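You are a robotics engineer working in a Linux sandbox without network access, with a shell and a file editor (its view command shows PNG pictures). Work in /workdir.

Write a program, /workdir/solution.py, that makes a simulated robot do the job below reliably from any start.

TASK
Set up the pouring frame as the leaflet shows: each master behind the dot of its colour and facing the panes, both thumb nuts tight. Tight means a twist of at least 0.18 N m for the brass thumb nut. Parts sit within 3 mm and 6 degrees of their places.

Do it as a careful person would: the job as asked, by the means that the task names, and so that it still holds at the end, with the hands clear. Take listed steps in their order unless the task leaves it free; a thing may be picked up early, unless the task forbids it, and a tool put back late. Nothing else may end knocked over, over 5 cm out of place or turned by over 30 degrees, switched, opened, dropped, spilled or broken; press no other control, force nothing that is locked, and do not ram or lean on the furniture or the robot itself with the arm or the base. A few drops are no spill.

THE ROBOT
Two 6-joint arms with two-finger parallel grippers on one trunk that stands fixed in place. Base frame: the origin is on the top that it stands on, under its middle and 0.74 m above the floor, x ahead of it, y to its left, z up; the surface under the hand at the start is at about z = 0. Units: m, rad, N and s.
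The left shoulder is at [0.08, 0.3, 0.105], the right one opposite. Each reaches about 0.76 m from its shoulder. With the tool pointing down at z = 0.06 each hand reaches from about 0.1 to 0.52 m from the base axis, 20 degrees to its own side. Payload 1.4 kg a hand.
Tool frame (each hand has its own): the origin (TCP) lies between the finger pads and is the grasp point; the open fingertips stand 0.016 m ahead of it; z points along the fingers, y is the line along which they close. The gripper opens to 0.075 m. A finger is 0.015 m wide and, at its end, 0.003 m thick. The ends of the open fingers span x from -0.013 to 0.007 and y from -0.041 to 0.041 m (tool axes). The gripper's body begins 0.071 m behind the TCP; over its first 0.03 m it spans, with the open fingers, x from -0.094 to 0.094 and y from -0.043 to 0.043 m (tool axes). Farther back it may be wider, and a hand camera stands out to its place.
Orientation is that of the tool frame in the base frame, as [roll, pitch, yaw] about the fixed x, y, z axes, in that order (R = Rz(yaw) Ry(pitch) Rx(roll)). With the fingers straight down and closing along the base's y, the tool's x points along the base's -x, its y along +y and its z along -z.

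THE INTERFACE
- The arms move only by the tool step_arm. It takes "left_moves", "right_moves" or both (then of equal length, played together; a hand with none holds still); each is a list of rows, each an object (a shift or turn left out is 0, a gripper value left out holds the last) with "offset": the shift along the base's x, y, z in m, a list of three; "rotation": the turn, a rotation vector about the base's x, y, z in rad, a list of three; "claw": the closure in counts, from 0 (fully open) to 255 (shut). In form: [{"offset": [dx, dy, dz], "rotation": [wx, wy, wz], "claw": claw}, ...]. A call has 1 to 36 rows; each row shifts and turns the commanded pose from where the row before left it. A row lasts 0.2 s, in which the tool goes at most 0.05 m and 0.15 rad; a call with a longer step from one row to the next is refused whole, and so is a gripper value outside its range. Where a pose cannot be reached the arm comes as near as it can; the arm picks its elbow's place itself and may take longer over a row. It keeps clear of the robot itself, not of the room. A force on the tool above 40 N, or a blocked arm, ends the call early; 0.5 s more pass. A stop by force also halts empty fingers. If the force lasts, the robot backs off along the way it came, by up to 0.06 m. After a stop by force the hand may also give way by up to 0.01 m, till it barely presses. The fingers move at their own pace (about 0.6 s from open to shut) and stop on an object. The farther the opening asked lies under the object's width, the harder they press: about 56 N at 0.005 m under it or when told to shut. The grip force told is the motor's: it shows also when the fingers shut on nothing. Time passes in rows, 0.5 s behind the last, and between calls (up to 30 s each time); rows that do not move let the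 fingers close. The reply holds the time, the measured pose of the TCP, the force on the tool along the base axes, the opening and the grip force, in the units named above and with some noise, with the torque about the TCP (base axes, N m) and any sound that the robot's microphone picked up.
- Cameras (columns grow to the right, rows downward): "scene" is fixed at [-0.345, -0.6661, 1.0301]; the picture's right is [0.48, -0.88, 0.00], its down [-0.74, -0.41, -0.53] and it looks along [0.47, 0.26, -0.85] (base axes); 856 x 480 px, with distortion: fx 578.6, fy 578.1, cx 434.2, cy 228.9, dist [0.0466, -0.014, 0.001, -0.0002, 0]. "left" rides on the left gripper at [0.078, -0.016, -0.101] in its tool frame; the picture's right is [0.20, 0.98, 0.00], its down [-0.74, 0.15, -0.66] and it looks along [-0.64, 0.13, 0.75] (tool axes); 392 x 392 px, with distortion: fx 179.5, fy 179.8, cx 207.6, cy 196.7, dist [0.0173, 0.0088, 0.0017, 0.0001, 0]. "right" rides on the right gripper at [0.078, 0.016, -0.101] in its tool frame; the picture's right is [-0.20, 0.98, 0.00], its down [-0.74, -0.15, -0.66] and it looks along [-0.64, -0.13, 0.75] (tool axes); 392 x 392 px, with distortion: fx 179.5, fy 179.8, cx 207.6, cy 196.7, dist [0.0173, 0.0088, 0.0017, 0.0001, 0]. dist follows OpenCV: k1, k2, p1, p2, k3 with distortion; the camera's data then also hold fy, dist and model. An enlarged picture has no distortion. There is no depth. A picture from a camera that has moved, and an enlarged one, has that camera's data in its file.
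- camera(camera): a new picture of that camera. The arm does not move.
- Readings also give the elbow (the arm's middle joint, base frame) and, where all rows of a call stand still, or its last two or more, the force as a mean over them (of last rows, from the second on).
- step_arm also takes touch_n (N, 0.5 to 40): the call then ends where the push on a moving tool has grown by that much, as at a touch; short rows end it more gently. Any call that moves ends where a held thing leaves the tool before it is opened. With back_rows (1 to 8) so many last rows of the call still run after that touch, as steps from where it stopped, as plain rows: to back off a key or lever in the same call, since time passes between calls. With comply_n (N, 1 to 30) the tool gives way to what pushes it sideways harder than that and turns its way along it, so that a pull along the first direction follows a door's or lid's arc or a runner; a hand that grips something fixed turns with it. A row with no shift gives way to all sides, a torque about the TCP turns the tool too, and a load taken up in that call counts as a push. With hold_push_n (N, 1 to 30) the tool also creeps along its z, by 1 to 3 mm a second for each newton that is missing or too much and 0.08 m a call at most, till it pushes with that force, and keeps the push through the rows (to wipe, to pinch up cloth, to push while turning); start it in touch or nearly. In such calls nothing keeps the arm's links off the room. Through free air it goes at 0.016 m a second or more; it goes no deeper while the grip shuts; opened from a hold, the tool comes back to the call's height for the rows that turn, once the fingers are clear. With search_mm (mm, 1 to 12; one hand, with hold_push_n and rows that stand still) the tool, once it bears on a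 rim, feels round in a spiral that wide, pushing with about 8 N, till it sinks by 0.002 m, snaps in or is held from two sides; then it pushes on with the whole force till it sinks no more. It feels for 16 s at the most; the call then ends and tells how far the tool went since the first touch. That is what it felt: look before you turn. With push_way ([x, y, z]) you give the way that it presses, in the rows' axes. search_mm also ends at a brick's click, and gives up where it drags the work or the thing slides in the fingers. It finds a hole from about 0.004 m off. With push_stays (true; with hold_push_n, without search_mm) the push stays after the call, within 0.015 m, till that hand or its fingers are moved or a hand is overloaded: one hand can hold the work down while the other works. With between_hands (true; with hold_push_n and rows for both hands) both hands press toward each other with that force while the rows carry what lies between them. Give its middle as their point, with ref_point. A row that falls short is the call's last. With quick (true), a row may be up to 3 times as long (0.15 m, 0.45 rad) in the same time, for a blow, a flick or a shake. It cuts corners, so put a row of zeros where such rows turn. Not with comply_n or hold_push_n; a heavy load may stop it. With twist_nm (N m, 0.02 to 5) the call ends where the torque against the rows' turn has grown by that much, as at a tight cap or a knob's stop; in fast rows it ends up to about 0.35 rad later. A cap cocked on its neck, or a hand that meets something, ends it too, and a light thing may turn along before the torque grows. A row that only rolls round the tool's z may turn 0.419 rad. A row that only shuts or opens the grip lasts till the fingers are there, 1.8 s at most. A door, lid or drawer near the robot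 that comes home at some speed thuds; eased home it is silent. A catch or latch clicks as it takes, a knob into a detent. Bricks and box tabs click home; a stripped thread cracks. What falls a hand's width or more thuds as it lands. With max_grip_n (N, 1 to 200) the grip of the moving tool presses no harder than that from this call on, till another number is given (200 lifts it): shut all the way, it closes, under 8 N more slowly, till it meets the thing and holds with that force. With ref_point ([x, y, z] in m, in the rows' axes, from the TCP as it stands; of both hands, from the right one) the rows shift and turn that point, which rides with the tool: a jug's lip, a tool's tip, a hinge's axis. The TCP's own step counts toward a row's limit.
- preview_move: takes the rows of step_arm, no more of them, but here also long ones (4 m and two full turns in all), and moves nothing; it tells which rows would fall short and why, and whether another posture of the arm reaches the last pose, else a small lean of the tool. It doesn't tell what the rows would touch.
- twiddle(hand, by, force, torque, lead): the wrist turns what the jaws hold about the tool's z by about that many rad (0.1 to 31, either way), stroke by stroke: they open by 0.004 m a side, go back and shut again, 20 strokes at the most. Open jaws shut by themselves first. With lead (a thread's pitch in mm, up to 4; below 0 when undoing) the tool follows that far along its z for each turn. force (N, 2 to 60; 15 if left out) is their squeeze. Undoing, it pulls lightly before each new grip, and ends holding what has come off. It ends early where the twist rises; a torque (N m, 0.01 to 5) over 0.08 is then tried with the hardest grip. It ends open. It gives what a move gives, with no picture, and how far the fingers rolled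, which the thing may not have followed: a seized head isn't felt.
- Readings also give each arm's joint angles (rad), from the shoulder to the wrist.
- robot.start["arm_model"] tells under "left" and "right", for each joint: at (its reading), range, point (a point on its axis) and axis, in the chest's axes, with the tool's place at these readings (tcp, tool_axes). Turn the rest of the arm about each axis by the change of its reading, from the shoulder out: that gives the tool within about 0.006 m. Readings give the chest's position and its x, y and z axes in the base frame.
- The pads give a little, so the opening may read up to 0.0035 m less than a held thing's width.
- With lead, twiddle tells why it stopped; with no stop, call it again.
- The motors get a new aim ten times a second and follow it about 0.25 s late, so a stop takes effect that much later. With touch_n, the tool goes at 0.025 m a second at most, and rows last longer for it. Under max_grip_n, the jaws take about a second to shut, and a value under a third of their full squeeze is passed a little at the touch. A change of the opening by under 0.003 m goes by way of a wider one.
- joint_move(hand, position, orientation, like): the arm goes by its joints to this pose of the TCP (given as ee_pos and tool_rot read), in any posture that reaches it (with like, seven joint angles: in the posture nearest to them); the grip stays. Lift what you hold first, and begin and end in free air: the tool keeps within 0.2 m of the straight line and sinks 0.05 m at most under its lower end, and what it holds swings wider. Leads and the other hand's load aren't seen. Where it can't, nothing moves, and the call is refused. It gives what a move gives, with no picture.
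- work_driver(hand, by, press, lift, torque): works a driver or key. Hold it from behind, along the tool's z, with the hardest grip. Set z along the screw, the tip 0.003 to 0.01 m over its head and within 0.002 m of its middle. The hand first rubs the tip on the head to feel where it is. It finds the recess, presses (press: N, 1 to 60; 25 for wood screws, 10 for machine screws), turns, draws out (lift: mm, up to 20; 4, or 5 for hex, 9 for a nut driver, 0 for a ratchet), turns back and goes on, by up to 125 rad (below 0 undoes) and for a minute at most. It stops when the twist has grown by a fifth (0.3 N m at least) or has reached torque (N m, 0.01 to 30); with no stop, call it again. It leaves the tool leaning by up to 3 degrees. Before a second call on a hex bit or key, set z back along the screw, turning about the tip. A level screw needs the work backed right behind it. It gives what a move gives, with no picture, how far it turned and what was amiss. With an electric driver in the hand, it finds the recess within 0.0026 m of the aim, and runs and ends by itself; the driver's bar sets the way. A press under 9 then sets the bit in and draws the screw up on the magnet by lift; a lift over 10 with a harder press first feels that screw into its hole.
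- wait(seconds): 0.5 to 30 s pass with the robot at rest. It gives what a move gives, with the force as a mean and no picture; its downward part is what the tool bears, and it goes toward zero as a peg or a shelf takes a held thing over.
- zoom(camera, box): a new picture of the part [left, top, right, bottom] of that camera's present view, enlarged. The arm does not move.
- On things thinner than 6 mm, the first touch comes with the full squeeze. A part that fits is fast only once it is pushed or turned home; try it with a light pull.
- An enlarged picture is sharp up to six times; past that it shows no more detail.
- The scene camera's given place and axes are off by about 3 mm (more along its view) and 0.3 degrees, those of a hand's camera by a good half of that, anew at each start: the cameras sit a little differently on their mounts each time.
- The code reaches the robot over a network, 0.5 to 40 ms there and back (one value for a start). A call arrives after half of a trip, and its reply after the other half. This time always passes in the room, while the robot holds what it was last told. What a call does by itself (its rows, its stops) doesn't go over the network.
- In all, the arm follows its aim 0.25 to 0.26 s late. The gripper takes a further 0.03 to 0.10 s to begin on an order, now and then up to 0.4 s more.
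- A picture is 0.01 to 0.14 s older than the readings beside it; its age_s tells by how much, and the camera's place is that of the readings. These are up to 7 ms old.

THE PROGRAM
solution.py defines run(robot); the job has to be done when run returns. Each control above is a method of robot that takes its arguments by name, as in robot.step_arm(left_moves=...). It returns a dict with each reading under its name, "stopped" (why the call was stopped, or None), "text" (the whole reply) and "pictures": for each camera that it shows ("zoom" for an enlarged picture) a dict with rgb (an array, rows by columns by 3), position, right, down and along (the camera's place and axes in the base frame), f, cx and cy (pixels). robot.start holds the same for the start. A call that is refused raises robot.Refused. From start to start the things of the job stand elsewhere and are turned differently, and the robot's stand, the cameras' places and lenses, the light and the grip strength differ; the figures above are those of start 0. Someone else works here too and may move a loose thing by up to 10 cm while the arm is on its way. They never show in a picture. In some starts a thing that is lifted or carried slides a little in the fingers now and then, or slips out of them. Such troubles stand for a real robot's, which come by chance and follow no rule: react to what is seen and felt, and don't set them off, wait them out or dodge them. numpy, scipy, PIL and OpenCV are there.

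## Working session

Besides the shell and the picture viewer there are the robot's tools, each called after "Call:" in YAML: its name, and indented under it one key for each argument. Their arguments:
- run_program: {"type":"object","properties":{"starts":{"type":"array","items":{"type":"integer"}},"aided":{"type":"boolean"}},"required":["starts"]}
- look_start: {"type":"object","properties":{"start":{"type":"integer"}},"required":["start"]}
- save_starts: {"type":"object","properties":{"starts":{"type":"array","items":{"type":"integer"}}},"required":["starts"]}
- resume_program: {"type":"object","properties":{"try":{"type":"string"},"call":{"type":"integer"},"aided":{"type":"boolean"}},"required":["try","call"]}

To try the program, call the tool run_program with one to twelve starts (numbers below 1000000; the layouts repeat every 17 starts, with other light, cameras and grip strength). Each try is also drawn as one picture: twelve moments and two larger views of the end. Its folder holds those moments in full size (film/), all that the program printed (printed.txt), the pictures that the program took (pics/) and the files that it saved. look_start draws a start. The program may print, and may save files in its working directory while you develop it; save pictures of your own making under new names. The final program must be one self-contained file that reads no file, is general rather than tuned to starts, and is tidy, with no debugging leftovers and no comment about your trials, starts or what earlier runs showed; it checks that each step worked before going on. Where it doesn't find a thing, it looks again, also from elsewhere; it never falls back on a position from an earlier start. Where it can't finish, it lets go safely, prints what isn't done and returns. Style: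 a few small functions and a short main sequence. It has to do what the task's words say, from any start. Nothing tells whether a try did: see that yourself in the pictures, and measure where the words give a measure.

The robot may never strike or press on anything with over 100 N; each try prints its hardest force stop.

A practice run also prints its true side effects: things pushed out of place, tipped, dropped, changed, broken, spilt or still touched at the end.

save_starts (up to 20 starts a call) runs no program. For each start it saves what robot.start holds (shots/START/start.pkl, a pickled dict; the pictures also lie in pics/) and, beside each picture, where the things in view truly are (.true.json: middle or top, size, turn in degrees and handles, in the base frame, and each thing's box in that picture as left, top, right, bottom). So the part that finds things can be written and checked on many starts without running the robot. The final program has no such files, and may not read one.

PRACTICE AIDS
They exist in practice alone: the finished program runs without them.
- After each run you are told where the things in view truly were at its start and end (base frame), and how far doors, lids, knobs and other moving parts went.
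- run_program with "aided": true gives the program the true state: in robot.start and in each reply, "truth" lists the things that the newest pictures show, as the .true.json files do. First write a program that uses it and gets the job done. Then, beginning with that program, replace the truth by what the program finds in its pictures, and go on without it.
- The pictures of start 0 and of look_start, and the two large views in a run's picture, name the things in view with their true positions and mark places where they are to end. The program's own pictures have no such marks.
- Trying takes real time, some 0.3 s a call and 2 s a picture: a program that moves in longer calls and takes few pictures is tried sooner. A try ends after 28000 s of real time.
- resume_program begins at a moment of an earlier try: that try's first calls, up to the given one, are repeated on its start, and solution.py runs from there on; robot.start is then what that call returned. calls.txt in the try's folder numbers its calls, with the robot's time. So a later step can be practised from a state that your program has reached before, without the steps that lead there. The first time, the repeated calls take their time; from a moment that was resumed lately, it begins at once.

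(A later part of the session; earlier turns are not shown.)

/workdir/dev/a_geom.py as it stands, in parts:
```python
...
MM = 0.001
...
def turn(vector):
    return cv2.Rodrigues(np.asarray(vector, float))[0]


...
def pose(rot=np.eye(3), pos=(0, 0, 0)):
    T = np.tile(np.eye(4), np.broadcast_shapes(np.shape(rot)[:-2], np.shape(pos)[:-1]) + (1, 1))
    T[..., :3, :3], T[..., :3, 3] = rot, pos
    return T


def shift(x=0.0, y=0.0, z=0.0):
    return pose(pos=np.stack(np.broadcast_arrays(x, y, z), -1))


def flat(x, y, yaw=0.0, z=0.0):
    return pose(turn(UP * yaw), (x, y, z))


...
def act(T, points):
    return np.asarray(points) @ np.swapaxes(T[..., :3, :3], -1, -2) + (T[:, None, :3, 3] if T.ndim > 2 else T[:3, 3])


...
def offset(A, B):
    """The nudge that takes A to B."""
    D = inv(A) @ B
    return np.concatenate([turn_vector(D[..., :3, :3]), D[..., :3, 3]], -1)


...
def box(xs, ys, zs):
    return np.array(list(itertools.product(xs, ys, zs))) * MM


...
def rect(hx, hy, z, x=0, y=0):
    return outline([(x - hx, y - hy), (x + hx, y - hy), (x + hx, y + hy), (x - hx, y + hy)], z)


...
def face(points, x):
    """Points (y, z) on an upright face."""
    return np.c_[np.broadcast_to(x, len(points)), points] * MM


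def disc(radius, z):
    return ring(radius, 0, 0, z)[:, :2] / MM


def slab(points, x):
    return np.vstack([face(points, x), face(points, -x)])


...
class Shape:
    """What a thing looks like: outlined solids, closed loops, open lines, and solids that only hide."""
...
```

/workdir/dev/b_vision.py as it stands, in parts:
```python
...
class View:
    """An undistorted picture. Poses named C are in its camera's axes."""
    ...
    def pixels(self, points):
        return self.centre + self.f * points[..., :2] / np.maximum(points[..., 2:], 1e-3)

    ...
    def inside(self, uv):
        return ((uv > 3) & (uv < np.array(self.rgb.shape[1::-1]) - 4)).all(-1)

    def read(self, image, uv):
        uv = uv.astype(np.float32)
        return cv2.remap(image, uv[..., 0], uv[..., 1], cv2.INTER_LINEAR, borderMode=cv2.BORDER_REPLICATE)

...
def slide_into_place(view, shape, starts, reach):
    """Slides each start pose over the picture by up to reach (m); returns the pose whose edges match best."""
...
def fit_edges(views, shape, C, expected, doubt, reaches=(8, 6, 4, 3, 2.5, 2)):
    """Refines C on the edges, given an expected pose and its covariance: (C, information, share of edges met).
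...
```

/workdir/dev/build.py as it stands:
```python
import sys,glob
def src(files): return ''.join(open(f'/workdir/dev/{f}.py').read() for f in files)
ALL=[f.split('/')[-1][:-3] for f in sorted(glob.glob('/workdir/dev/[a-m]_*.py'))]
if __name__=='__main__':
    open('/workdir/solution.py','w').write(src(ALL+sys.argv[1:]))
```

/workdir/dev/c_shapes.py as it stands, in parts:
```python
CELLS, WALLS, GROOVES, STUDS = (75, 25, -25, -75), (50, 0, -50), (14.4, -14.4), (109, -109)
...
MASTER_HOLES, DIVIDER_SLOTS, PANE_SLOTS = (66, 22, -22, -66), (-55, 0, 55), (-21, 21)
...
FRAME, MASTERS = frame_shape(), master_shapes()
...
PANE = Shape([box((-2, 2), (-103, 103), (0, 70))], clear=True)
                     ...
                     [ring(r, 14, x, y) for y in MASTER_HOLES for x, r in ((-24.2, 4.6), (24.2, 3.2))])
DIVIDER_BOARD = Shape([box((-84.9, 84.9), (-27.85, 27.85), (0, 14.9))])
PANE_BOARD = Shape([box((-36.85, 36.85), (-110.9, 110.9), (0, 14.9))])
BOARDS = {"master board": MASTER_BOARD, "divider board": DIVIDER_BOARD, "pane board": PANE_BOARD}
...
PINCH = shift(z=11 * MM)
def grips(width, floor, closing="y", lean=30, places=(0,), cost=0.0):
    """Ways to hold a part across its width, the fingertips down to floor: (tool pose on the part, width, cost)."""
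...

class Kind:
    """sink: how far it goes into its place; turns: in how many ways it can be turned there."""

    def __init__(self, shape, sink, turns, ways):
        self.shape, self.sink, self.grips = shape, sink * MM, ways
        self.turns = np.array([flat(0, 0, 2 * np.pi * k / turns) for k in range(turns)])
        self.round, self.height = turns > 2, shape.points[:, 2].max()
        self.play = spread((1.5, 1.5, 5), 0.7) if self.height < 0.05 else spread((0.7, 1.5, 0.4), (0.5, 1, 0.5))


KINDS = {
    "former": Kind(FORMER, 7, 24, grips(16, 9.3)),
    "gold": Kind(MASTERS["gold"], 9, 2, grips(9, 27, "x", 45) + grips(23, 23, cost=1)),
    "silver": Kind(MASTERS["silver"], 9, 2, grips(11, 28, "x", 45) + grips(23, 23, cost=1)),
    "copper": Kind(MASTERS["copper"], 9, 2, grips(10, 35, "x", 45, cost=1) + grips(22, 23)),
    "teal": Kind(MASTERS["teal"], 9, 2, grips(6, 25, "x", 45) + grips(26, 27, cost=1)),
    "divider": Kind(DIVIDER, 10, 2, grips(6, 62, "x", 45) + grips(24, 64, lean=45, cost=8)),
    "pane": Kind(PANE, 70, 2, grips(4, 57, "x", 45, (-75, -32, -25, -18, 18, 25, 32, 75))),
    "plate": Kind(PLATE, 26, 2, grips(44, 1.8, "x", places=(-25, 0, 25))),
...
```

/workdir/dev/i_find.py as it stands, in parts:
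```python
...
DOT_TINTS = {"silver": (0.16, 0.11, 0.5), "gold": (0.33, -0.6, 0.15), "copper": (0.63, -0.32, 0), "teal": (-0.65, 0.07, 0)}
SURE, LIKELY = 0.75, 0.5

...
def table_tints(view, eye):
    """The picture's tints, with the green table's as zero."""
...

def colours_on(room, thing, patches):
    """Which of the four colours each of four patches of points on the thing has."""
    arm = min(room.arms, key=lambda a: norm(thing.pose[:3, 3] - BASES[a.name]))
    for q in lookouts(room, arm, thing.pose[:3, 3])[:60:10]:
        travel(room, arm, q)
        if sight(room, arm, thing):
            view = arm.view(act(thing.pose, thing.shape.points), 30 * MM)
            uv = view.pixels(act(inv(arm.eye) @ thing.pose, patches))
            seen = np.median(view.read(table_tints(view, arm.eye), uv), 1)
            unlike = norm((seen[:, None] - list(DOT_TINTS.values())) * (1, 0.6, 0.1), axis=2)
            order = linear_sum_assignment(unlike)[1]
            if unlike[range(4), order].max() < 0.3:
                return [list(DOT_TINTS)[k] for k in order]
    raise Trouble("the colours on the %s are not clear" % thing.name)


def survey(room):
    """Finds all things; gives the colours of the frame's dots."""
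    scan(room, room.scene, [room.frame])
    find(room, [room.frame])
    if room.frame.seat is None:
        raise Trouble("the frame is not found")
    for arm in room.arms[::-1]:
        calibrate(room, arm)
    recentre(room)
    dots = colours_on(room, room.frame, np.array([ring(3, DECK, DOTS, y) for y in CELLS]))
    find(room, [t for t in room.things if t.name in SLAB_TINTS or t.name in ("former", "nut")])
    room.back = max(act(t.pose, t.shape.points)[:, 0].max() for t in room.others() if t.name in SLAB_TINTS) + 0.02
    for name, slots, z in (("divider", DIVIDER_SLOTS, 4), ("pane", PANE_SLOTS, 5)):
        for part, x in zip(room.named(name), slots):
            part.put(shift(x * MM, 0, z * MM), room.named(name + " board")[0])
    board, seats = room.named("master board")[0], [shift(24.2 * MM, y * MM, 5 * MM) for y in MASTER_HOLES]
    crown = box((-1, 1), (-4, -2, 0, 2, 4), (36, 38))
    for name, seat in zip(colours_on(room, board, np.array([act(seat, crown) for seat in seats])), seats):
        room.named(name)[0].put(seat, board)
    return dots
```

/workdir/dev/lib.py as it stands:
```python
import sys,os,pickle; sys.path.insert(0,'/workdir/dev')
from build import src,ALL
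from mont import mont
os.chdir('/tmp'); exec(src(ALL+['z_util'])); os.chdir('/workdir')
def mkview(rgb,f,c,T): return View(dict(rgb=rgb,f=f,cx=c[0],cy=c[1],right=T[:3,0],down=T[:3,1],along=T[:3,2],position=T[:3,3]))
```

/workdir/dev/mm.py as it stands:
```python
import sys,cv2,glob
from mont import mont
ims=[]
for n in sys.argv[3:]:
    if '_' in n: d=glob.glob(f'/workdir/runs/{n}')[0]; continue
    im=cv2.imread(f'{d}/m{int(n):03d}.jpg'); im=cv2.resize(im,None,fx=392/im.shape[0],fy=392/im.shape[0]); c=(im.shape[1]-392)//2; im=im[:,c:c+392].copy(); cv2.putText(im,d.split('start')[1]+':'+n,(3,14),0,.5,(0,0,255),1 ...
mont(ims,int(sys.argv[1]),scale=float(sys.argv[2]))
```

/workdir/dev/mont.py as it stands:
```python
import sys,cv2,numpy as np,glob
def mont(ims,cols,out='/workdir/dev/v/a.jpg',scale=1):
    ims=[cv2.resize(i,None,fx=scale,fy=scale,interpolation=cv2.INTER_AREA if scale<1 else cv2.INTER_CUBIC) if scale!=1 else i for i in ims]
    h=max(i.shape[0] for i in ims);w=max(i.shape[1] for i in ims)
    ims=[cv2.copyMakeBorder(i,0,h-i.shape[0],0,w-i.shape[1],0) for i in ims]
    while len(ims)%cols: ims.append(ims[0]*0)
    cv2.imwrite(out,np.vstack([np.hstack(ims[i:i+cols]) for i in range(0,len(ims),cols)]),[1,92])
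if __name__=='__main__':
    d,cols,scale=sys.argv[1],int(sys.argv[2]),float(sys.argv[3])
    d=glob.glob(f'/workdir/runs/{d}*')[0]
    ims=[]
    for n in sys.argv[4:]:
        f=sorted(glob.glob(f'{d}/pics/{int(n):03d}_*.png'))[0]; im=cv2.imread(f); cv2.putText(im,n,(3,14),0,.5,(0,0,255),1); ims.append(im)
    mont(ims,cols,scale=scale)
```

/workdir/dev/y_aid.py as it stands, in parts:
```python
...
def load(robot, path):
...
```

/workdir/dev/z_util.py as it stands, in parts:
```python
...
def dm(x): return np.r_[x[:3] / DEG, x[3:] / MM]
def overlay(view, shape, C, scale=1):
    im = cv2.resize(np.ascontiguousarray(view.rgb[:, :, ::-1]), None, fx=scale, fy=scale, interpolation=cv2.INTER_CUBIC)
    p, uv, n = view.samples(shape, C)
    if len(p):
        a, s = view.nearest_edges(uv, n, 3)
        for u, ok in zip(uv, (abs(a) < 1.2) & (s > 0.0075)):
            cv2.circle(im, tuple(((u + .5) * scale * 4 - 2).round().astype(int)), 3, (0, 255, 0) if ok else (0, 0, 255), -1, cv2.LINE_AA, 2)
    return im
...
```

View /workdir/dev/v/a.jpg

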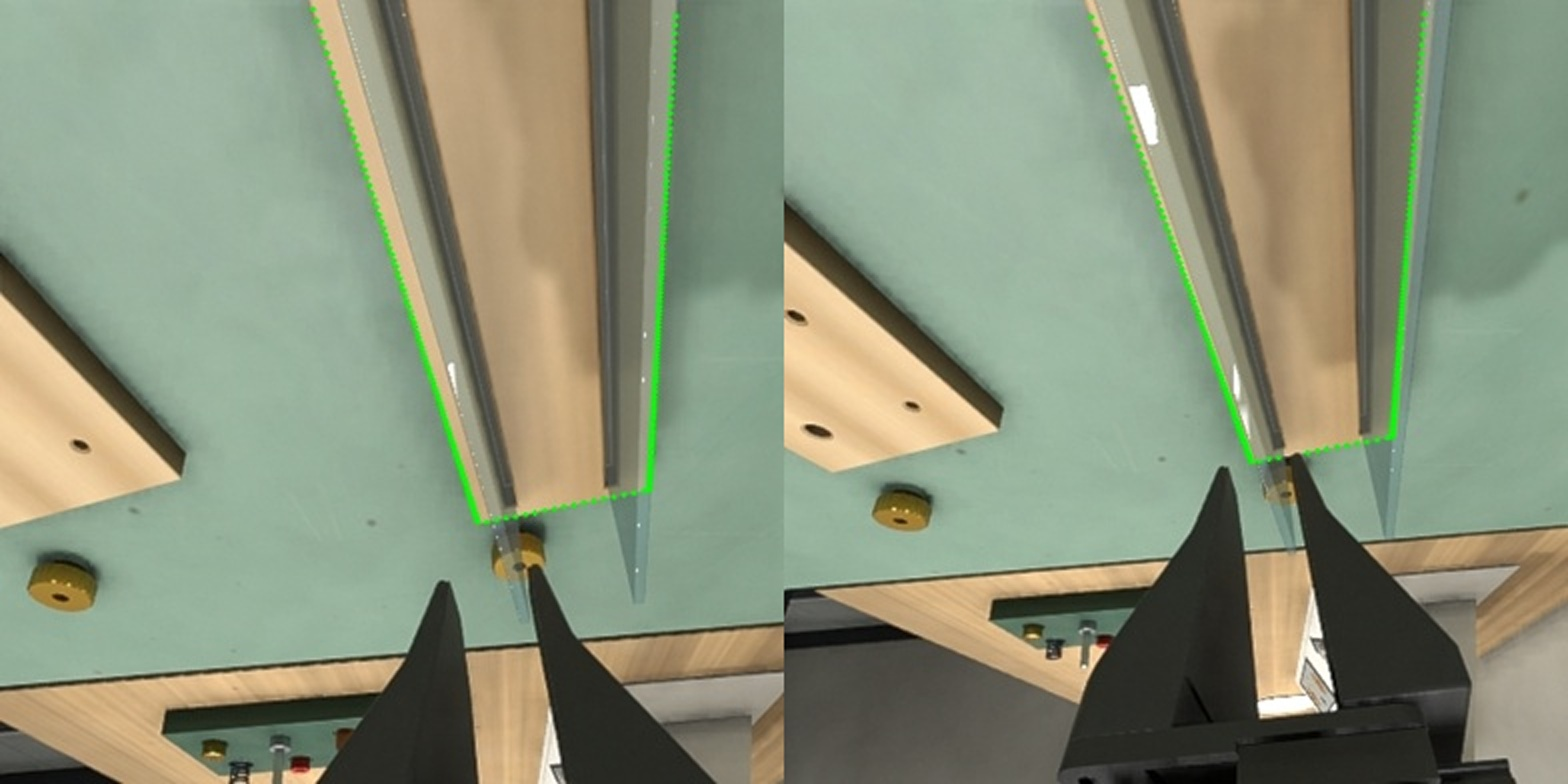

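```bash
cd /workdir; grep -n "BOARD" runs/013_start10/log.txt | cut -c1-110 | tail -32; grep -h "found.*board\|found plate\|found frame" runs/013_*/log.txt runs/012_*/log.txt | awk '{print $2,$3,$4}' | sort | awk '{k=$1; a[k]=a[k]" "($2=="board"?$3:$2)} END{for(k in a)print k,a[k]}'
```

```text
57:   #55 right MASTER_BOARD met 0.62 [-0.   -0.08 -1.25  0.02  0.91 -0.21] sd [0.15 0.14 0.59]
58:   #56 right MASTER_BOARD met 0.15 [ 0.14 -0.05  5.15 -0.69  6.09 -0.32] sd [1.74 0.51 1.79]
59:   #57 right MASTER_BOARD met 0.15 [-0.13  0.    5.42 -0.19 -6.4  -0.79] sd [1.73 0.53 1.78]
60:   #58 right PANE_BOARD met 0.25 [-0.07  0.74 -2.57  4.26  9.58 -2.15] sd [1.65 0.99 1.73]
63:   #61 right PANE_BOARD met 0.42 [ -0.91   0.05  -0.39  -0.42 -11.95  -6.53] sd [0.27 0.42 1.08]
64:   #62 right PANE_BOARD met 0.41 [ 0.03 -0.05 -2.54 -3.12  3.51  0.34] sd [0.29 0.28 1.14]
65:   #63 right PANE_BOARD met 0.29 [-0.37 -0.09 -0.41 -1.03 -1.07  6.49] sd [0.18 8.35 1.1 ]
74:   #72 right PANE_BOARD met 0.48 [0.3  0.15 1.72 1.53 4.28 2.18] sd [0.14 0.93 0.97]
75:   #73 right PANE_BOARD met 0.26 [-0.2   0.04  3.8  -3.92  1.7  -0.75] sd [0.21 0.82 1.3 ]
76:   #74 right PANE_BOARD met 0.38 [ 0.06  0.03 -5.96 10.25 16.36 -1.72] sd [0.17 0.77 1.15]
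77:   #75 right PANE_BOARD met 0.43 [-0.02 -0.03  1.47 -6.86 -0.07 -0.81] sd [0.64 8.36 1.57]
78:   #76 right PANE_BOARD met 0.11 [ 0.02  0.07  4.96 -4.13 -8.5   0.69] sd [1.67 0.63 2.51]
79:   #77 right PANE_BOARD met 0.13 [ 0.03  0.02  2.72  9.88 -8.89 -0.07] sd [0.98 0.66 1.97]
80:   #78 right PANE_BOARD met 0.35 [-0.18 -0.62 -4.77  7.97  6.76  2.96] sd [1.32 2.24 1.56]
81:   #79 right PANE_BOARD met 0.32 [-0.13 -0.03 -2.59  2.97 -3.98 -1.11] sd [0.2  0.58 1.55]
82:   #80 right PANE_BOARD met 0.34 [-0.01  0.2   3.45  0.29 -3.77  4.55] sd [0.43 0.8  1.33]
83:   #81 left PANE_BOARD met 0.23 [ 0.06  0.01  2.33 -9.47 20.76  0.75] sd [0.73 0.83 2.4 ]
84:   #82 left PANE_BOARD met 0.37 [ 0.14 -0.   -1.48  9.31 13.01 -0.24] sd [1.68 1.74 2.25]
85:   #83 left PANE_BOARD met 0.65 [ 0.06 -0.    6.46  3.86 21.93 -0.54] sd [1.71 0.9  2.28]
86:   #84 right PANE_BOARD met 0.12 [-0.78 -0.23 -2.74  4.01 -9.25  5.46] sd [0.42 2.9  2.12]
87:   #85 right PANE_BOARD met 0.11 [ -0.04   0.16   4.87 -10.61  -0.81   0.8 ] sd [1.2  2.89 2.12]
88:   #86 scene PANE_BOARD met 0.39 [ 0.23  0.14 -2.93 11.67 16.16 -0.25] sd [0.62 0.45 2.05]
89:   #87 right PANE_BOARD met 0.53 [ 1.04  1.3  -5.48 11.07  3.67 -3.09] sd [1.19 2.14 1.43]
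90:   #88 right PANE_BOARD met 0.31 [ 0.02 -0.21 -1.06 10.07 -0.01  2.01] sd [3.85 8.71 2.47]
91:   #89 scene PANE_BOARD met 0.63 [-0.3  -0.08  2.08  3.26 -4.28  5.42] sd [0.53 0.57 1.43]
92:   #90 scene PANE_BOARD met 0.52 [-0.18  0.59  0.04  0.78 10.25  0.25] sd [0.99 1.22 2.26]
93:   #91 right MASTER_BOARD met 0.83 [ 0.08 -0.05 -0.23 -0.04  0.03 -0.32] sd [0.11 0.11 0.32]
94:   #92 right MASTER_BOARD met 0.90 [-0.01  0.19  0.17 -1.1   0.97 -0.19] sd [0.13 0.17 0.66]
95:   #93 right MASTER_BOARD met 0.94 [ 0.13  0.02 -0.13 -0.19 -0.84 -0.36] sd [0.08 0.1  0.31]
96:   #94 right MASTER_BOARD met 0.85 [ 0.05 -0.04  0.03 -0.88  0.57 -0.48] sd [0.31 0.15 0.89]
97:   #95 right MASTER_BOARD met 0.95 [ 0.11 -0.36 -0.02  0.1  -0.05 -0.52] sd [0.14 0.1  0.35]
98:   #96 right MASTER_BOARD met 0.92 [-0.14 -0.16  0.26 -1.14  0.21 -0.33] sd [0.09 0.22 0.32]
master  0.81 0.88 0.89
divider  0.76 0.80 0.96
plate  0.99 0.99 0.99
frame  1.00 1.00 1.00
pane  0.62 1.00 1.00
```

```bash
cd /workdir; python3 dev/mm.py 4 1 013_start10 61 72 89 87 93 95 96 55; ls runs/013_start10/pics | tail -3
```

```text
170_zoom.png
171_zoom.json
171_zoom.png
```

View /workdir/dev/v/a.jpg

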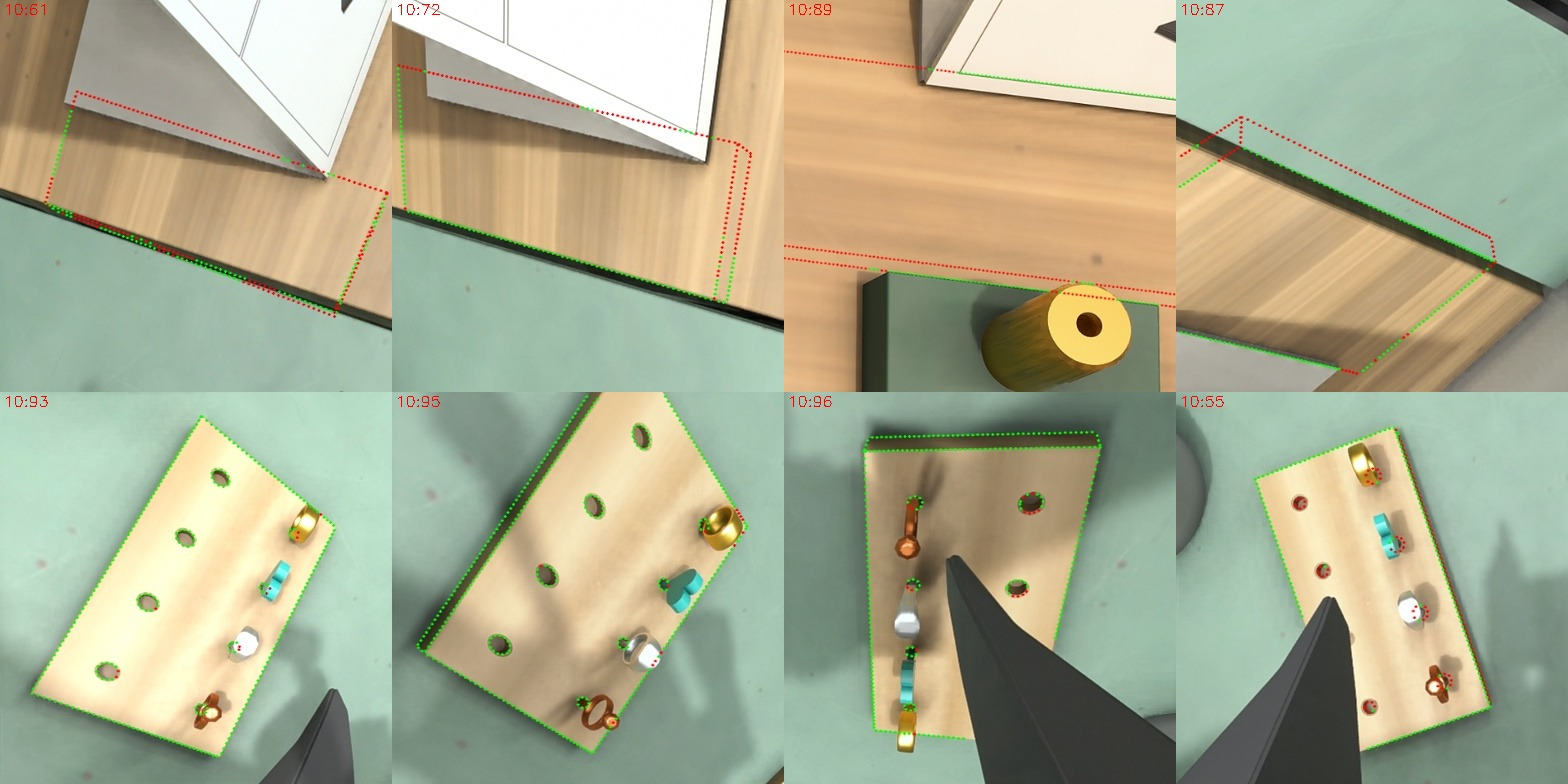

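```bash
cd /workdir; cat >> dev/lib.py <<'E'
def stream(path):
    with open(path,'rb') as f:
        n=0
        while True:
            try: r=pickle.load(f)
            except EOFError: return
            n+=1
            name,png,ff,c,eye,guess,doubt,reach,turns,screens,T,met=r
            yield dict(n=n,name=name,png=png,f=ff,c=c,eye=eye,guess=guess,doubt=doubt,reach=reach,turns=turns,screens=screens,T=T,met=met)
def sview(r):
    v=mkview(cv2.imdecode(r['png'],1),r['f'],r['c'],r['eye']); v.screens=[((globals().get(a) or MASTERS[a]),b,MM) for a,b in r['screens']]; return v
E
cat > dev/c4.py <<'E'
exec(open('/workdir/dev/lib.py').read())
import glob
seats=[shift(24.2*MM,y*MM,5*MM) for y in MASTER_HOLES]
patch=np.vstack([face(disc(10.4,28.7),x) for x in (-1,0,1)])
for p in sorted(glob.glob('runs/01[23]_*/matches.pkl')):
    k=0
    for r in stream(p):
        if r['name'] in('gold','silver','copper','teal'): break
        if r['name']=='MASTER_BOARD' and r['met']>.8 and k<3:
            v=sview(r); k+=1
            uv=v.pixels(act(inv(r['eye'])@r['T'],np.array([act(s,patch) for s in seats])))
            seen=np.median(v.read(table_tints(v,r['eye']),uv),1)
            unlike=norm((seen[:,None]-list(DOT_TINTS.values()))*(1,.6,.1),axis=2)
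            c=sorted((unlike[range(4),list(o)].sum(),o) for o in itertools.permutations(range(4)))
            o=np.argsort(c[0][1])
            print(p[5:16],r['n'],c[0][1],'%.2f %.2f'%(c[0][0],c[1][0]),seen[o][:,:2].ravel(), '%.2f'%v.inside(uv).mean())
E
python3 dev/c4.py
```

```text
013_start10 54 (1, 3, 0, 2) 0.49 1.00 [ 0.16  0.02  0.34 -0.88  0.73 -0.53 -0.6   0.05] 1.00
013_start10 91 (1, 3, 0, 2) 0.62 1.06 [ 0.19 -0.02  0.37 -0.94  0.74 -0.58 -0.6   0.  ] 1.00
013_start10 92 (1, 3, 0, 2) 1.69 1.70 [ 0.14  0.1   0.39 -0.95  0.14  0.09  0.13  0.09] 1.00
013_start12 25 (1, 3, 0, 2) 1.21 1.29 [ 0.11  0.07  0.32 -0.96  0.72 -0.53  0.1   0.06] 1.00
013_start12 26 (0, 1, 3, 2) 1.65 1.66 [ 0.27 -0.11  0.26 -0.11  0.28 -0.11  0.15  0.08] 1.00
013_start12 141 (1, 3, 0, 2) 0.60 1.07 [ 0.17  0.01  0.35 -0.92  0.75 -0.59 -0.75  0.05] 1.00
013_start6/ 30 (1, 3, 0, 2) 0.62 1.18 [ 0.16  0.08  0.29 -0.93  0.69 -0.46 -0.92  0.05] 1.00
013_start6/ 75 (1, 3, 0, 2) 0.64 1.08 [ 0.18 -0.    0.38 -0.92  0.75 -0.59 -0.53  0.02] 1.00
013_start6/ 112 (1, 3, 0, 2) 0.76 1.21 [ 0.22  0.01  0.37 -0.76  0.76 -0.63 -0.37 -0.01] 1.00
013_start9/ 60 (0, 3, 1, 2) 0.94 1.03 [ 0.15  0.08  0.2  -0.04  0.78 -0.62 -0.46 -0.06] 1.00
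013_start9/ 71 (1, 3, 0, 2) 0.56 1.00 [ 0.16  0.05  0.38 -0.99  0.72 -0.56 -0.6   0.04] 1.00
013_start9/ 72 (1, 3, 0, 2) 0.97 1.39 [ 0.17  0.05  0.4  -0.96  0.81 -0.66 -0.28 -0.07] 1.00
```

```bash
cd /workdir; ls shots | tr '\n' ' '; cat runs/013_start10/pics/171_zoom.json | head -c 600; echo; cat > dev/w1.py <<'E'
exec(open('/workdir/dev/lib.py').read())
import glob,json
def wides(run):
    for p in sorted(glob.glob(f'runs/{run}/pics/*_zoom.json')):
        j=json.load(open(p))
        if j['f']<185 or 570<j['f']<590 and j['position'][2]>.9:
            j['rgb']=cv2.imread(p[:-4]+'png')[:,:,::-1].copy(); yield p,View(j)
def truth_of(s):
    tr=[]
    for f in glob.glob(f'shots/{s}/pics/*.true.json'):
        d=json.load(open(f)); tr+= d if isinstance(d,list) else d['things']
    return list({(t['name'],*np.round(t['centre'],2)):t for t in tr}.values())
if __name__=='__main__':
    ims=[]
    for run,s in (('013_start10',10),):
        pan=[t for t in truth_of(s) if 'pane' in t['name']]; c=np.mean([t['centre'] for t in pan],0); print(c,len(pan))
        for p,v in wides(run):
            uv=v.pixels(act(inv(v.T),c[None]))
            if v.inside(uv)[0] and act(inv(v.T),c)[2]>0 and v.f<200: ims.append(v.rgb[:,:,::-1].copy()); print(p,uv)
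    mont(ims[:8],4,scale=1)
E
python3 dev/w1.py
```

```text
0 1 10 11 12 13 14 15 16 2 3 4 5 6 7 8 9 {"position": [0.2424, -0.2524, 0.2637], "right": [-0.949, -0.2306, -0.2149], "down": [-0.315, 0.6658, 0.6764], "along": [-0.0129, 0.7096, -0.7045], "f": 560.2, "cx": 19.5, "cy": 275.8, "age_s": 0.039}
[ 0.4  -0.09  0.04] 2Traceback (most recent call last):
  File "/workdir/dev/w1.py", line 20, in <module>
    mont(ims[:8],4,scale=1)
    ~~~~^^^^^^^^^^^^^^^^^^^
  File "/workdir/dev/mont.py", line 4, in mont
    h=max(i.shape[0] for i in ims);w=max(i.shape[1] for i in ims)
ValueError: max() iterable argument is empty
```

View /workdir/dev/v/a.jpg

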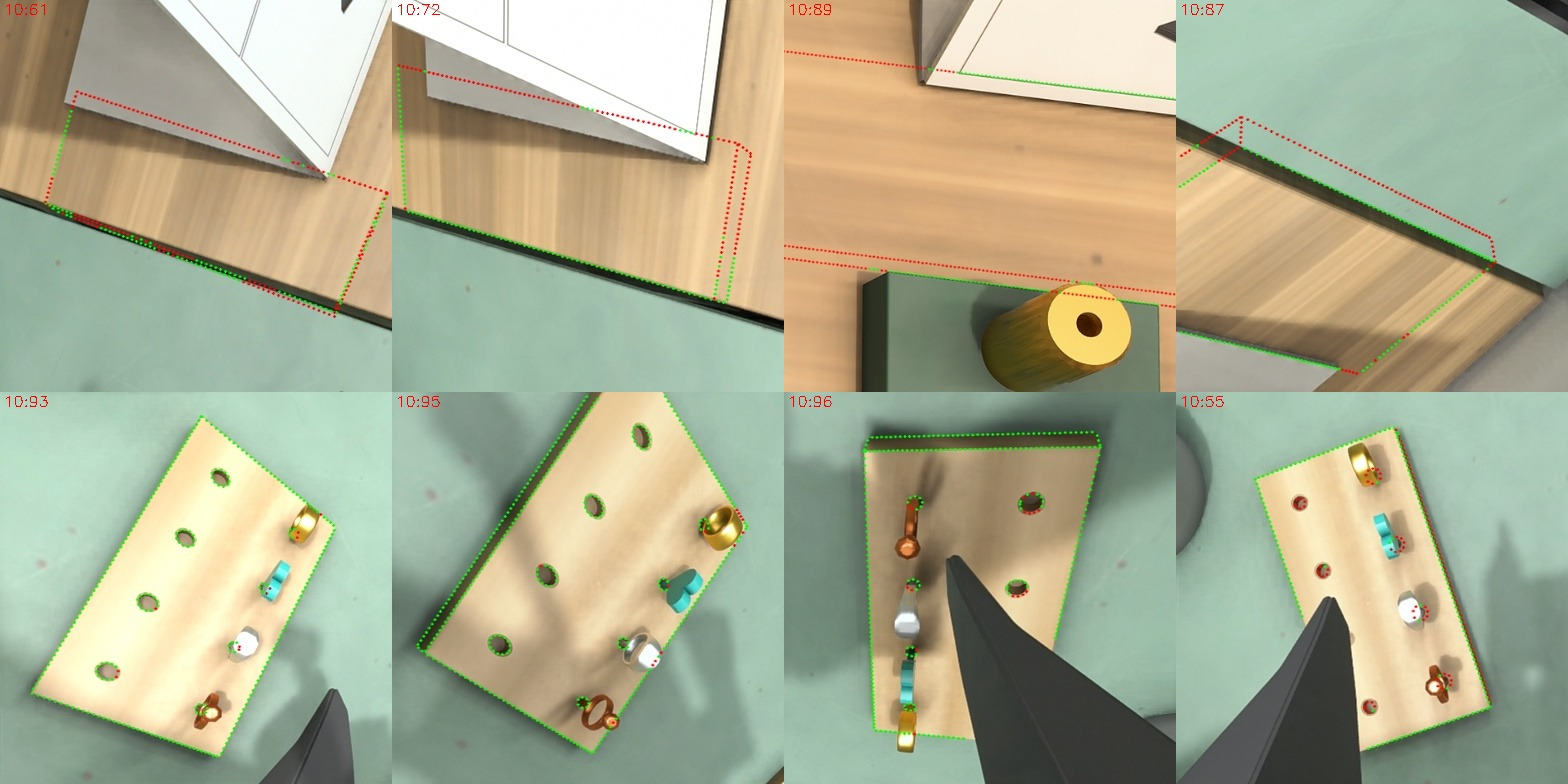

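```bash
cd /workdir; sed -i "s/if j\['f'\]<185 or 570<j\['f'\]<590 and j\['position'\]\[2\]>.9:/if j['f']<215 or j['f']<640 and j['position'][2]>.9:/; s/v.f<200/v.f<220/" dev/w1.py; python3 dev/w1.py; ls runs/013_start10/pics | head -5; ls runs/013_start10/pics | wc -l
```

```text
[ 0.4  -0.09  0.04] 2
runs/013_start10/pics/017_zoom.json [[149.82 289.05]]
runs/013_start10/pics/071_zoom.json [[215.78 134.3 ]]
runs/013_start10/pics/094_zoom.json [[321.27 187.65]]
runs/013_start10/pics/102_zoom.json [[193.34 276.94]]
runs/013_start10/pics/111_zoom.json [[138.44 256.03]]
runs/013_start10/pics/140_zoom.json [[116.43 103.67]]
runs/013_start10/pics/146_zoom.json [[160.15 257.16]]
000_left.json
000_left.png
000_right.json
000_right.png
000_scene.json
200
```

View /workdir/dev/v/a.jpg

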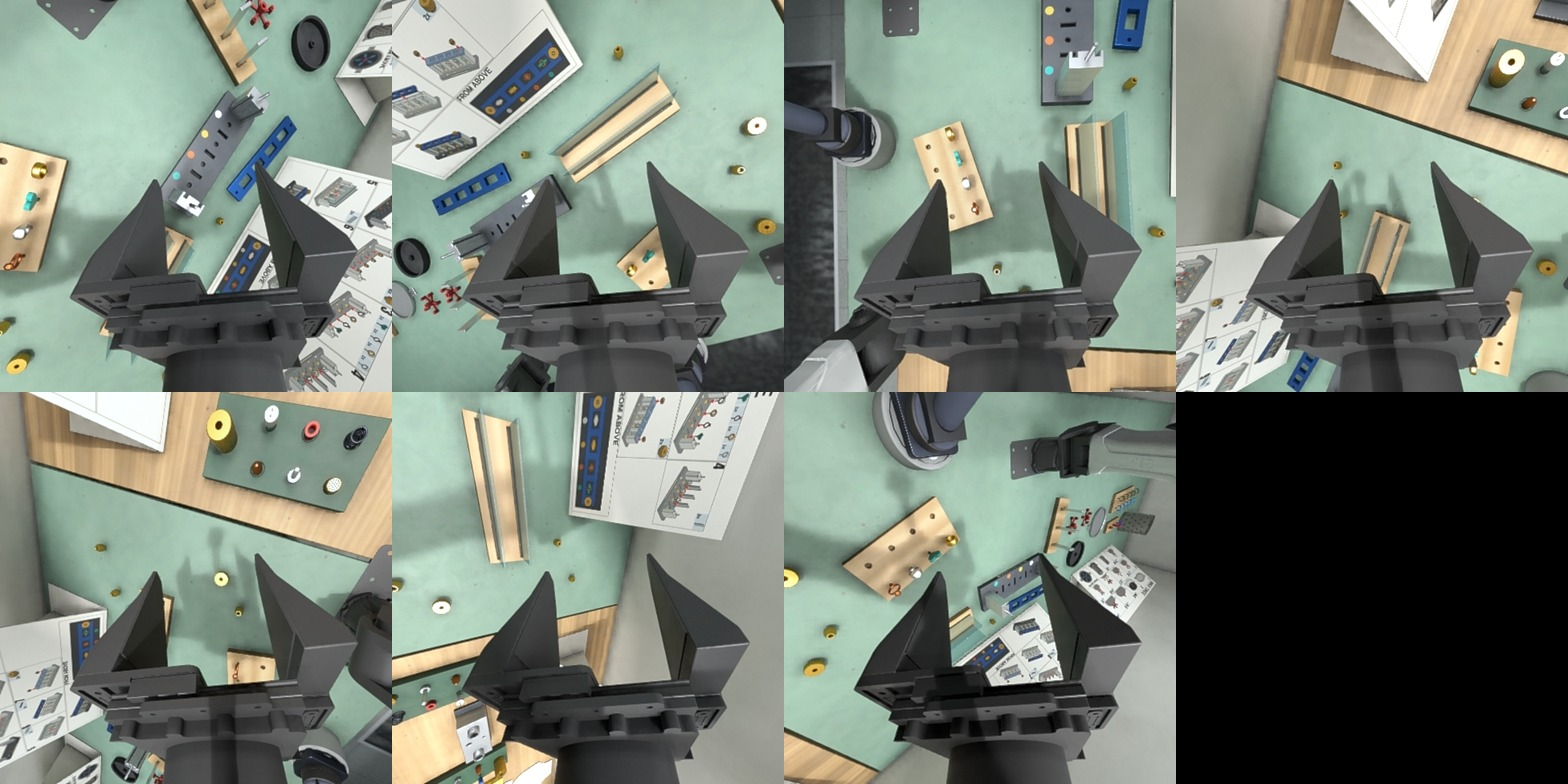

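```bash
cd /workdir; python3 - <<'E'
import re
def sub(f,a,b,n=1):
    s=open(f).read(); assert s.count(a)>=1,(f,a); open(f,'w').write(s.replace(a,b) if n==0 else s.replace(a,b,n))
f='dev/c_shapes.py'
sub(f,'DIVIDER_BOARD = Shape([box((-84.9, 84.9), (-27.85, 27.85), (0, 14.9))])','DIVIDER_BOARD = Shape([box((-84.9, 84.9), (-27.85, 27.85), (0, 14.9))], [rect(2.75, 11.8, 83.8, x) for x in DIVIDER_SLOTS])')
sub(f,'PANE_BOARD = Shape([box((-36.85, 36.85), (-110.9, 110.9), (0, 14.9))])','PANE_BOARD = Shape([box((-36.85, 36.85), (-110.9, 110.9), (0, 14.9))], [rect(2, 103, 75, x) for x in PANE_SLOTS])')
sub(f,'''class Kind:''','''def shows_an_end(grip):
    """Whether the hand camera sees the near end of a pane that is held so."""
    x, _, z = act(inv(grip[0]), PANE.points).T
    return (x < 74 * MM + 0.09 * (z + 101 * MM)).all()


class Kind:''')
sub(f,'Kind(PANE, 70, 2, grips(4, 57, "x", 45, (-75, -32, -25, -18, 18, 25, 32, 75))),','Kind(PANE, 70, 2, list(filter(shows_an_end, grips(4, 57, "x", 45, (-75, -68, -32, -25, -18, 18, 25))))),')
f='dev/i_find.py'
sub(f,'''SURE, LIKELY''','''MASTER_TINTS = {"silver": (0.17, 0.03, 0), "gold": (0.36, -0.93, 0), "copper": (0.74, -0.57, 0), "teal": (-0.6, 0.03, 0)}
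SURE, LIKELY''')
sub(f,'def colours_on(room, thing, patches):','def colours_on(room, thing, patches, colours):')
sub(f,'''list(DOT_TINTS.values())) * (1, 0.6, 0.1)''','''list(colours.values())) * (1, 0.6, 0.1)''')
sub(f,'''[list(DOT_TINTS)[k] for k in order]''','''[list(colours)[k] for k in order]''')
sub(f,'''for y in CELLS]))
    find''','''for y in CELLS]), DOT_TINTS)
    find''')
sub(f,'''    crown = box((-1, 1), (-4, -2, 0, 2, 4), (36, 38))
    for name, seat in zip(colours_on(room, board, np.array([act(seat, crown) for seat in seats])), seats):''','''    hoops = np.array([act(seat, slab(disc(10.4, 28.7), 0.7)) for seat in seats])
    for name, seat in zip(colours_on(room, board, hoops, MASTER_TINTS), seats):''')
E
cat > dev/t1.py <<'E'
exec(open('/workdir/dev/lib.py').read())
for t,w,c in KINDS['pane'].grips:
    print('(%d,%d)'%(round(act(t,PINCH[:3,3])[1]*1e3),round(np.degrees(np.arcsin(t[1,2])))),end=' ')
print(KINDS['pane'].grips[0][0])
import glob
for p in sorted(glob.glob('runs/013_*/matches.pkl')):
    for r in stream(p):
        if r['name'] in('DIVIDER_BOARD','PANE_BOARD') and r['met']>.6 and len(r['turns'])>1 and not any(a=='FRAME' for a,b in r['screens']):
            v=sview(r); out=[]
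            for name,S in BOARDS.items():
                best=0
                for yaw in (0,np.pi/2):
                    E_=inv(r['eye'])@r['guess']@flat(0,0,yaw); mid=shift(*S.middle)
                    C=slide_into_place(v,S,[E_@mid@pose(turn(t))@inv(mid) for t in r['turns']],r['reach'])
                    best=max(best,fit_edges([v],S,C,E_,r['doubt'])[2])
                out.append(best)
            print(p[5:16],r['n'],r['name'],'%.2f'%r['met'],r['T'][:2,3],np.array(out))
E
python3 dev/t1.py
```

```text
(-75,45) (-68,45) (-75,38) (-68,38) (-75,30) (-68,30) (-75,23) (-68,23) (-75,15) (-68,15) (-32,15) (-75,7) (-68,7) (-32,7) (-25,7) (-75,0) (-68,0) (-32,0) (-25,0) (-75,-7) (-68,-7) (-32,-7) (-25,-7) (-75,-15) (-68,-15) (-32,-15) (-25,-15) (-18,-15) (-75,-22) (-68,-22) (-32,-22) (-25,-22) (-18,-22) (-75,-30) (-68,-30) (-32,-30) (-25,-30) (-18,-30) (-75,-38) (-68,-38) (-32,-38) (-25,-38) (-18,-38) (-75,-45) (-68,-45) (-32,-45) (-25,-45) (-18,-45) (18,-45) [[-0.   -1.    0.   -0.  ]
 [-0.71  0.    0.71 -0.08]
 [-0.71  0.   -0.71  0.07]
 [ 0.    0.    0.    1.  ]]
013_start10 30 DIVIDER_BOARD 0.75 [ 0.39 -0.05] [0.4  0.62 0.64]
013_start10 31 DIVIDER_BOARD 0.78 [ 0.4  -0.11] [0.5  0.64 0.6 ]
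013_start10 83 PANE_BOARD 0.65 [0.22 0.42] [0.57 0.95 0.49]
013_start10 89 PANE_BOARD 0.63 [ 0.41 -0.48] [0.32 0.18 0.55]
013_start12 31 DIVIDER_BOARD 0.76 [ 0.42 -0.16] [0.47 0.6  0.72]
013_start12 32 DIVIDER_BOARD 0.73 [ 0.41 -0.21] [0.53 0.57 0.76]
013_start12 68 PANE_BOARD 0.62 [ 0.52 -0.45] [0.31 0.33 0.5 ]
013_start6/ 36 DIVIDER_BOARD 0.71 [ 0.45 -0.24] [0.42 0.61 0.72]
013_start6/ 37 DIVIDER_BOARD 0.72 [ 0.44 -0.18] [0.6  0.63 0.59]
013_start6/ 38 PANE_BOARD 1.00 [ 0.45 -0.21] [0.55 0.58 0.99]
013_start6/ 51 DIVIDER_BOARD 0.68 [ 0.55 -0.48] [0.19 0.56 0.4 ]
013_start6/ 66 DIVIDER_BOARD 0.60 [ 0.25 -0.49] [0.19 0.5  0.35]
013_start6/ 74 DIVIDER_BOARD 0.96 [0.32 0.3 ] [0.24 0.48 0.18]
013_start9/ 31 DIVIDER_BOARD 0.73 [ 0.41 -0.29] [0.31 0.68 0.44]
013_start9/ 50 DIVIDER_BOARD 0.96 [0.2 0.1] [0.34 0.82 0.27]
013_start9/ 66 PANE_BOARD 1.00 [ 0.42 -0.32] [0.44 0.47 0.97]
```

```bash
cd /workdir; cat > dev/t1.py <<'E'
exec(open('/workdir/dev/lib.py').read())
ims=[]
for p,ns in (('013_start6',[74]),('013_start9',[50,31]),('013_start10',[83])):
    for r in stream(f'runs/{p}/matches.pkl'):
        if r['n'] in ns:
            v=sview(r); S=DIVIDER_BOARD; res=[]
            for yaw in (0,np.pi/2):
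                E_=inv(r['eye'])@r['guess']@flat(0,0,yaw); mid=shift(*S.middle)
                C=slide_into_place(v,S,[E_@mid@pose(turn(t))@inv(mid) for t in r['turns']],r['reach'])
                res.append(fit_edges([v],S,C,E_,r['doubt']))
            C,_,met=max(res,key=lambda x:x[2]); print(met,dm(offset(r['guess'],r['T'])),dm(offset(r['guess'],r['eye']@C)))
            ims.append(overlay(v,S,C))
mont(ims,4,scale=1)
E
python3 dev/t1.py
```

```text
0.4808654261689944 [ -0.     0.38   1.27 -19.5   -0.87  -0.13] [  0.12   1.65   1.29 -20.05  -0.87  -0.49]
0.6755678131433132 [ 0.6   0.05 -2.   12.4   0.2  -6.34] [-0.67 -0.08 -2.03 11.91 -0.4  -4.54]
0.8156935479089786 [ 0.3   0.14 -1.42 -0.25  0.41  1.17] [ 0.42  0.22 -1.38 -0.25  0.58  0.94]
0.9547468161173469 [ 0.06 -0.    6.46  3.86 21.93 -0.54] [-0.34 -0.25 96.35 -2.64 -4.53  0.25]
```

View /workdir/dev/v/a.jpg

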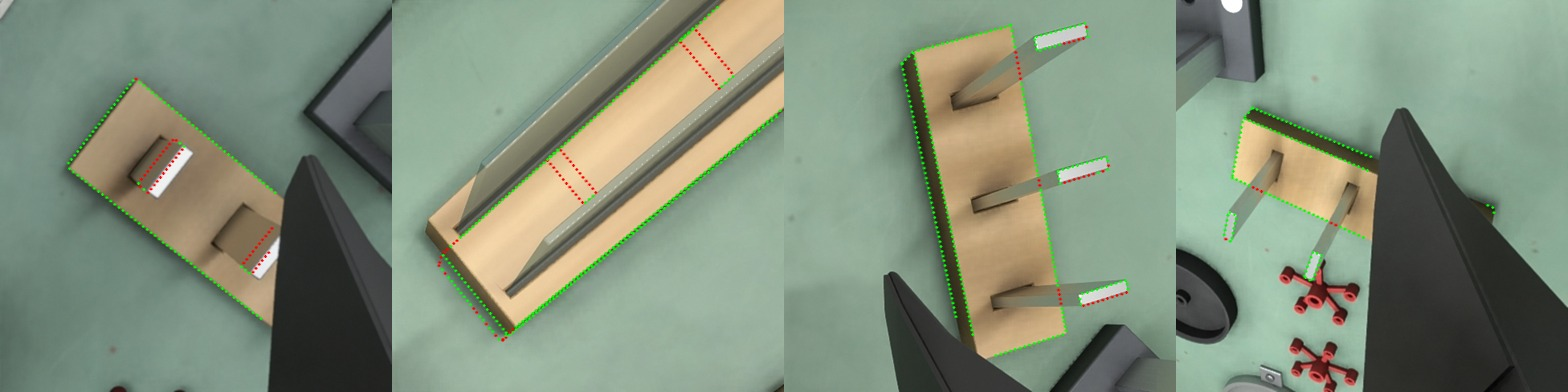

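```bash
cd /workdir; cat > dev/t1.py <<'E'
exec(open('/workdir/dev/w1.py').read().split("if __name__")[0])
for s in range(17): print(s,[(t['name'][:3],t['tilt']) for t in truth_of(s) if 'divider' in t['name'] or 'pane' in t['name'] or t['tilt']], [t['centre'][:2] for t in truth_of(s) if 'divider' in t['name']] if s==6 else '')
E
python3 dev/t1.py; grep -n "DIVIDER" runs/013_start6/log.txt | tail -14 | cut -c1-120
```

```text
0 [('alu', 0), ('alu', 0), ('alu', 0), ('cle', 0), ('cle', 0)] 
1 [('bra', 47), ('alu', 0), ('alu', 0), ('alu', 0), ('cle', 0), ('cle', 0)] 
2 [('alu', 0), ('alu', 0), ('alu', 0), ('cle', 0), ('cle', 0), ('div', 0)] 
3 [('alu', 0), ('alu', 0), ('alu', 0), ('cle', 0), ('cle', 0)] 
4 [('alu', 0), ('alu', 0), ('alu', 0), ('cle', 0), ('cle', 0)] 
5 [('alu', 0), ('alu', 0), ('cle', 0), ('cle', 0)] 
6 [('alu', 0), ('alu', 0), ('alu', 0), ('cle', 0), ('cle', 0)] [[0.279, 0.283], [0.334, 0.288], [0.388, 0.293]]
7 [('alu', 0), ('alu', 0), ('alu', 0), ('cle', 0), ('cle', 0)] 
8 [('alu', 0), ('alu', 0), ('alu', 0), ('cle', 0), ('cle', 0)] 
9 [('alu', 0), ('alu', 0), ('alu', 0), ('cle', 0), ('cle', 0)] 
10 [('alu', 0), ('alu', 0), ('alu', 0), ('cle', 0), ('cle', 0)] 
11 [('alu', 0), ('alu', 0), ('cle', 0), ('cle', 0)] 
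12 [('alu', 0), ('alu', 0), ('alu', 0), ('cle', 0), ('cle', 0)] 
13 [('alu', 0), ('alu', 0), ('alu', 0), ('cle', 0), ('cle', 0)] 
14 [('alu', 0), ('alu', 0), ('alu', 0), ('cle', 0), ('cle', 0)] 
15 [('alu', 0), ('alu', 0), ('alu', 0), ('cle', 0), ('cle', 0)] 
16 [('alu', 0), ('alu', 0), ('alu', 0), ('cle', 0), ('cle', 0)] 
351:   #169 left DIVIDER_BOARD met 0.98 [-0.32 -0.15 -0.12 -1.41 -0.27  0.25] sd [0.19 0.14 0.28]
352:   #170 left DIVIDER met 0.71 [ 0.16 -0.71 -0.26 -0.03  0.38 -0.16] sd [0.16 0.66 0.43]
356:   #171 left DIVIDER met 0.81 [ 0.26 -0.05  0.01 -0.05  0.71  0.87] sd [0.11 0.5  1.02]
358:   #173 left DIVIDER met 0.91 [ 0.19 -0.09 -0.47  0.26  0.57  0.59] sd [0.11 0.59 0.94]
361:   #175 left DIVIDER met 0.86 [ 0.21 -0.   -0.22  0.18  0.53  0.5 ] sd [0.1  0.45 0.91]
369:   #177 left DIVIDER met 0.86 [ 0.32  0.26 -0.23  0.24  0.39  0.04] sd [0.17 0.65 0.43]
376:   #178 left DIVIDER_BOARD met 1.00 [-0.32 -0.12 -0.01 -1.84  0.54 -0.5 ] sd [0.16 0.14 0.33]
377:   #179 left DIVIDER met 0.69 [ 0.24 -0.08 -0.17  0.08  0.14  0.05] sd [0.17 0.67 0.47]
379:   #180 left DIVIDER_BOARD met 1.00 [-0.3  -0.23 -0.15 -1.42 -0.29 -0.09] sd [0.18 0.15 0.32]
380:   #181 left DIVIDER met 0.70 [ 0.16 -0.08  0.01 -0.04  0.06  0.03] sd [0.17 0.69 0.46]
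384:   #182 left DIVIDER met 0.90 [-0.14 -0.12 -0.09  0.14  0.37  0.87] sd [0.1  0.48 0.99]
386:   #184 left DIVIDER met 0.72 [ 0.04 -0.28 -0.35  0.49  0.32  0.51] sd [0.12 0.68 0.97]
389:   #186 left DIVIDER met 0.83 [-0.13 -0.26 -0.16  0.45  0.24  0.76] sd [0.1  0.46 0.93]
397:   #188 left DIVIDER met 0.74 [ 0.13  0.05 -0.31 -0.15  0.3   0.05] sd [0.16 0.67 0.45]
```

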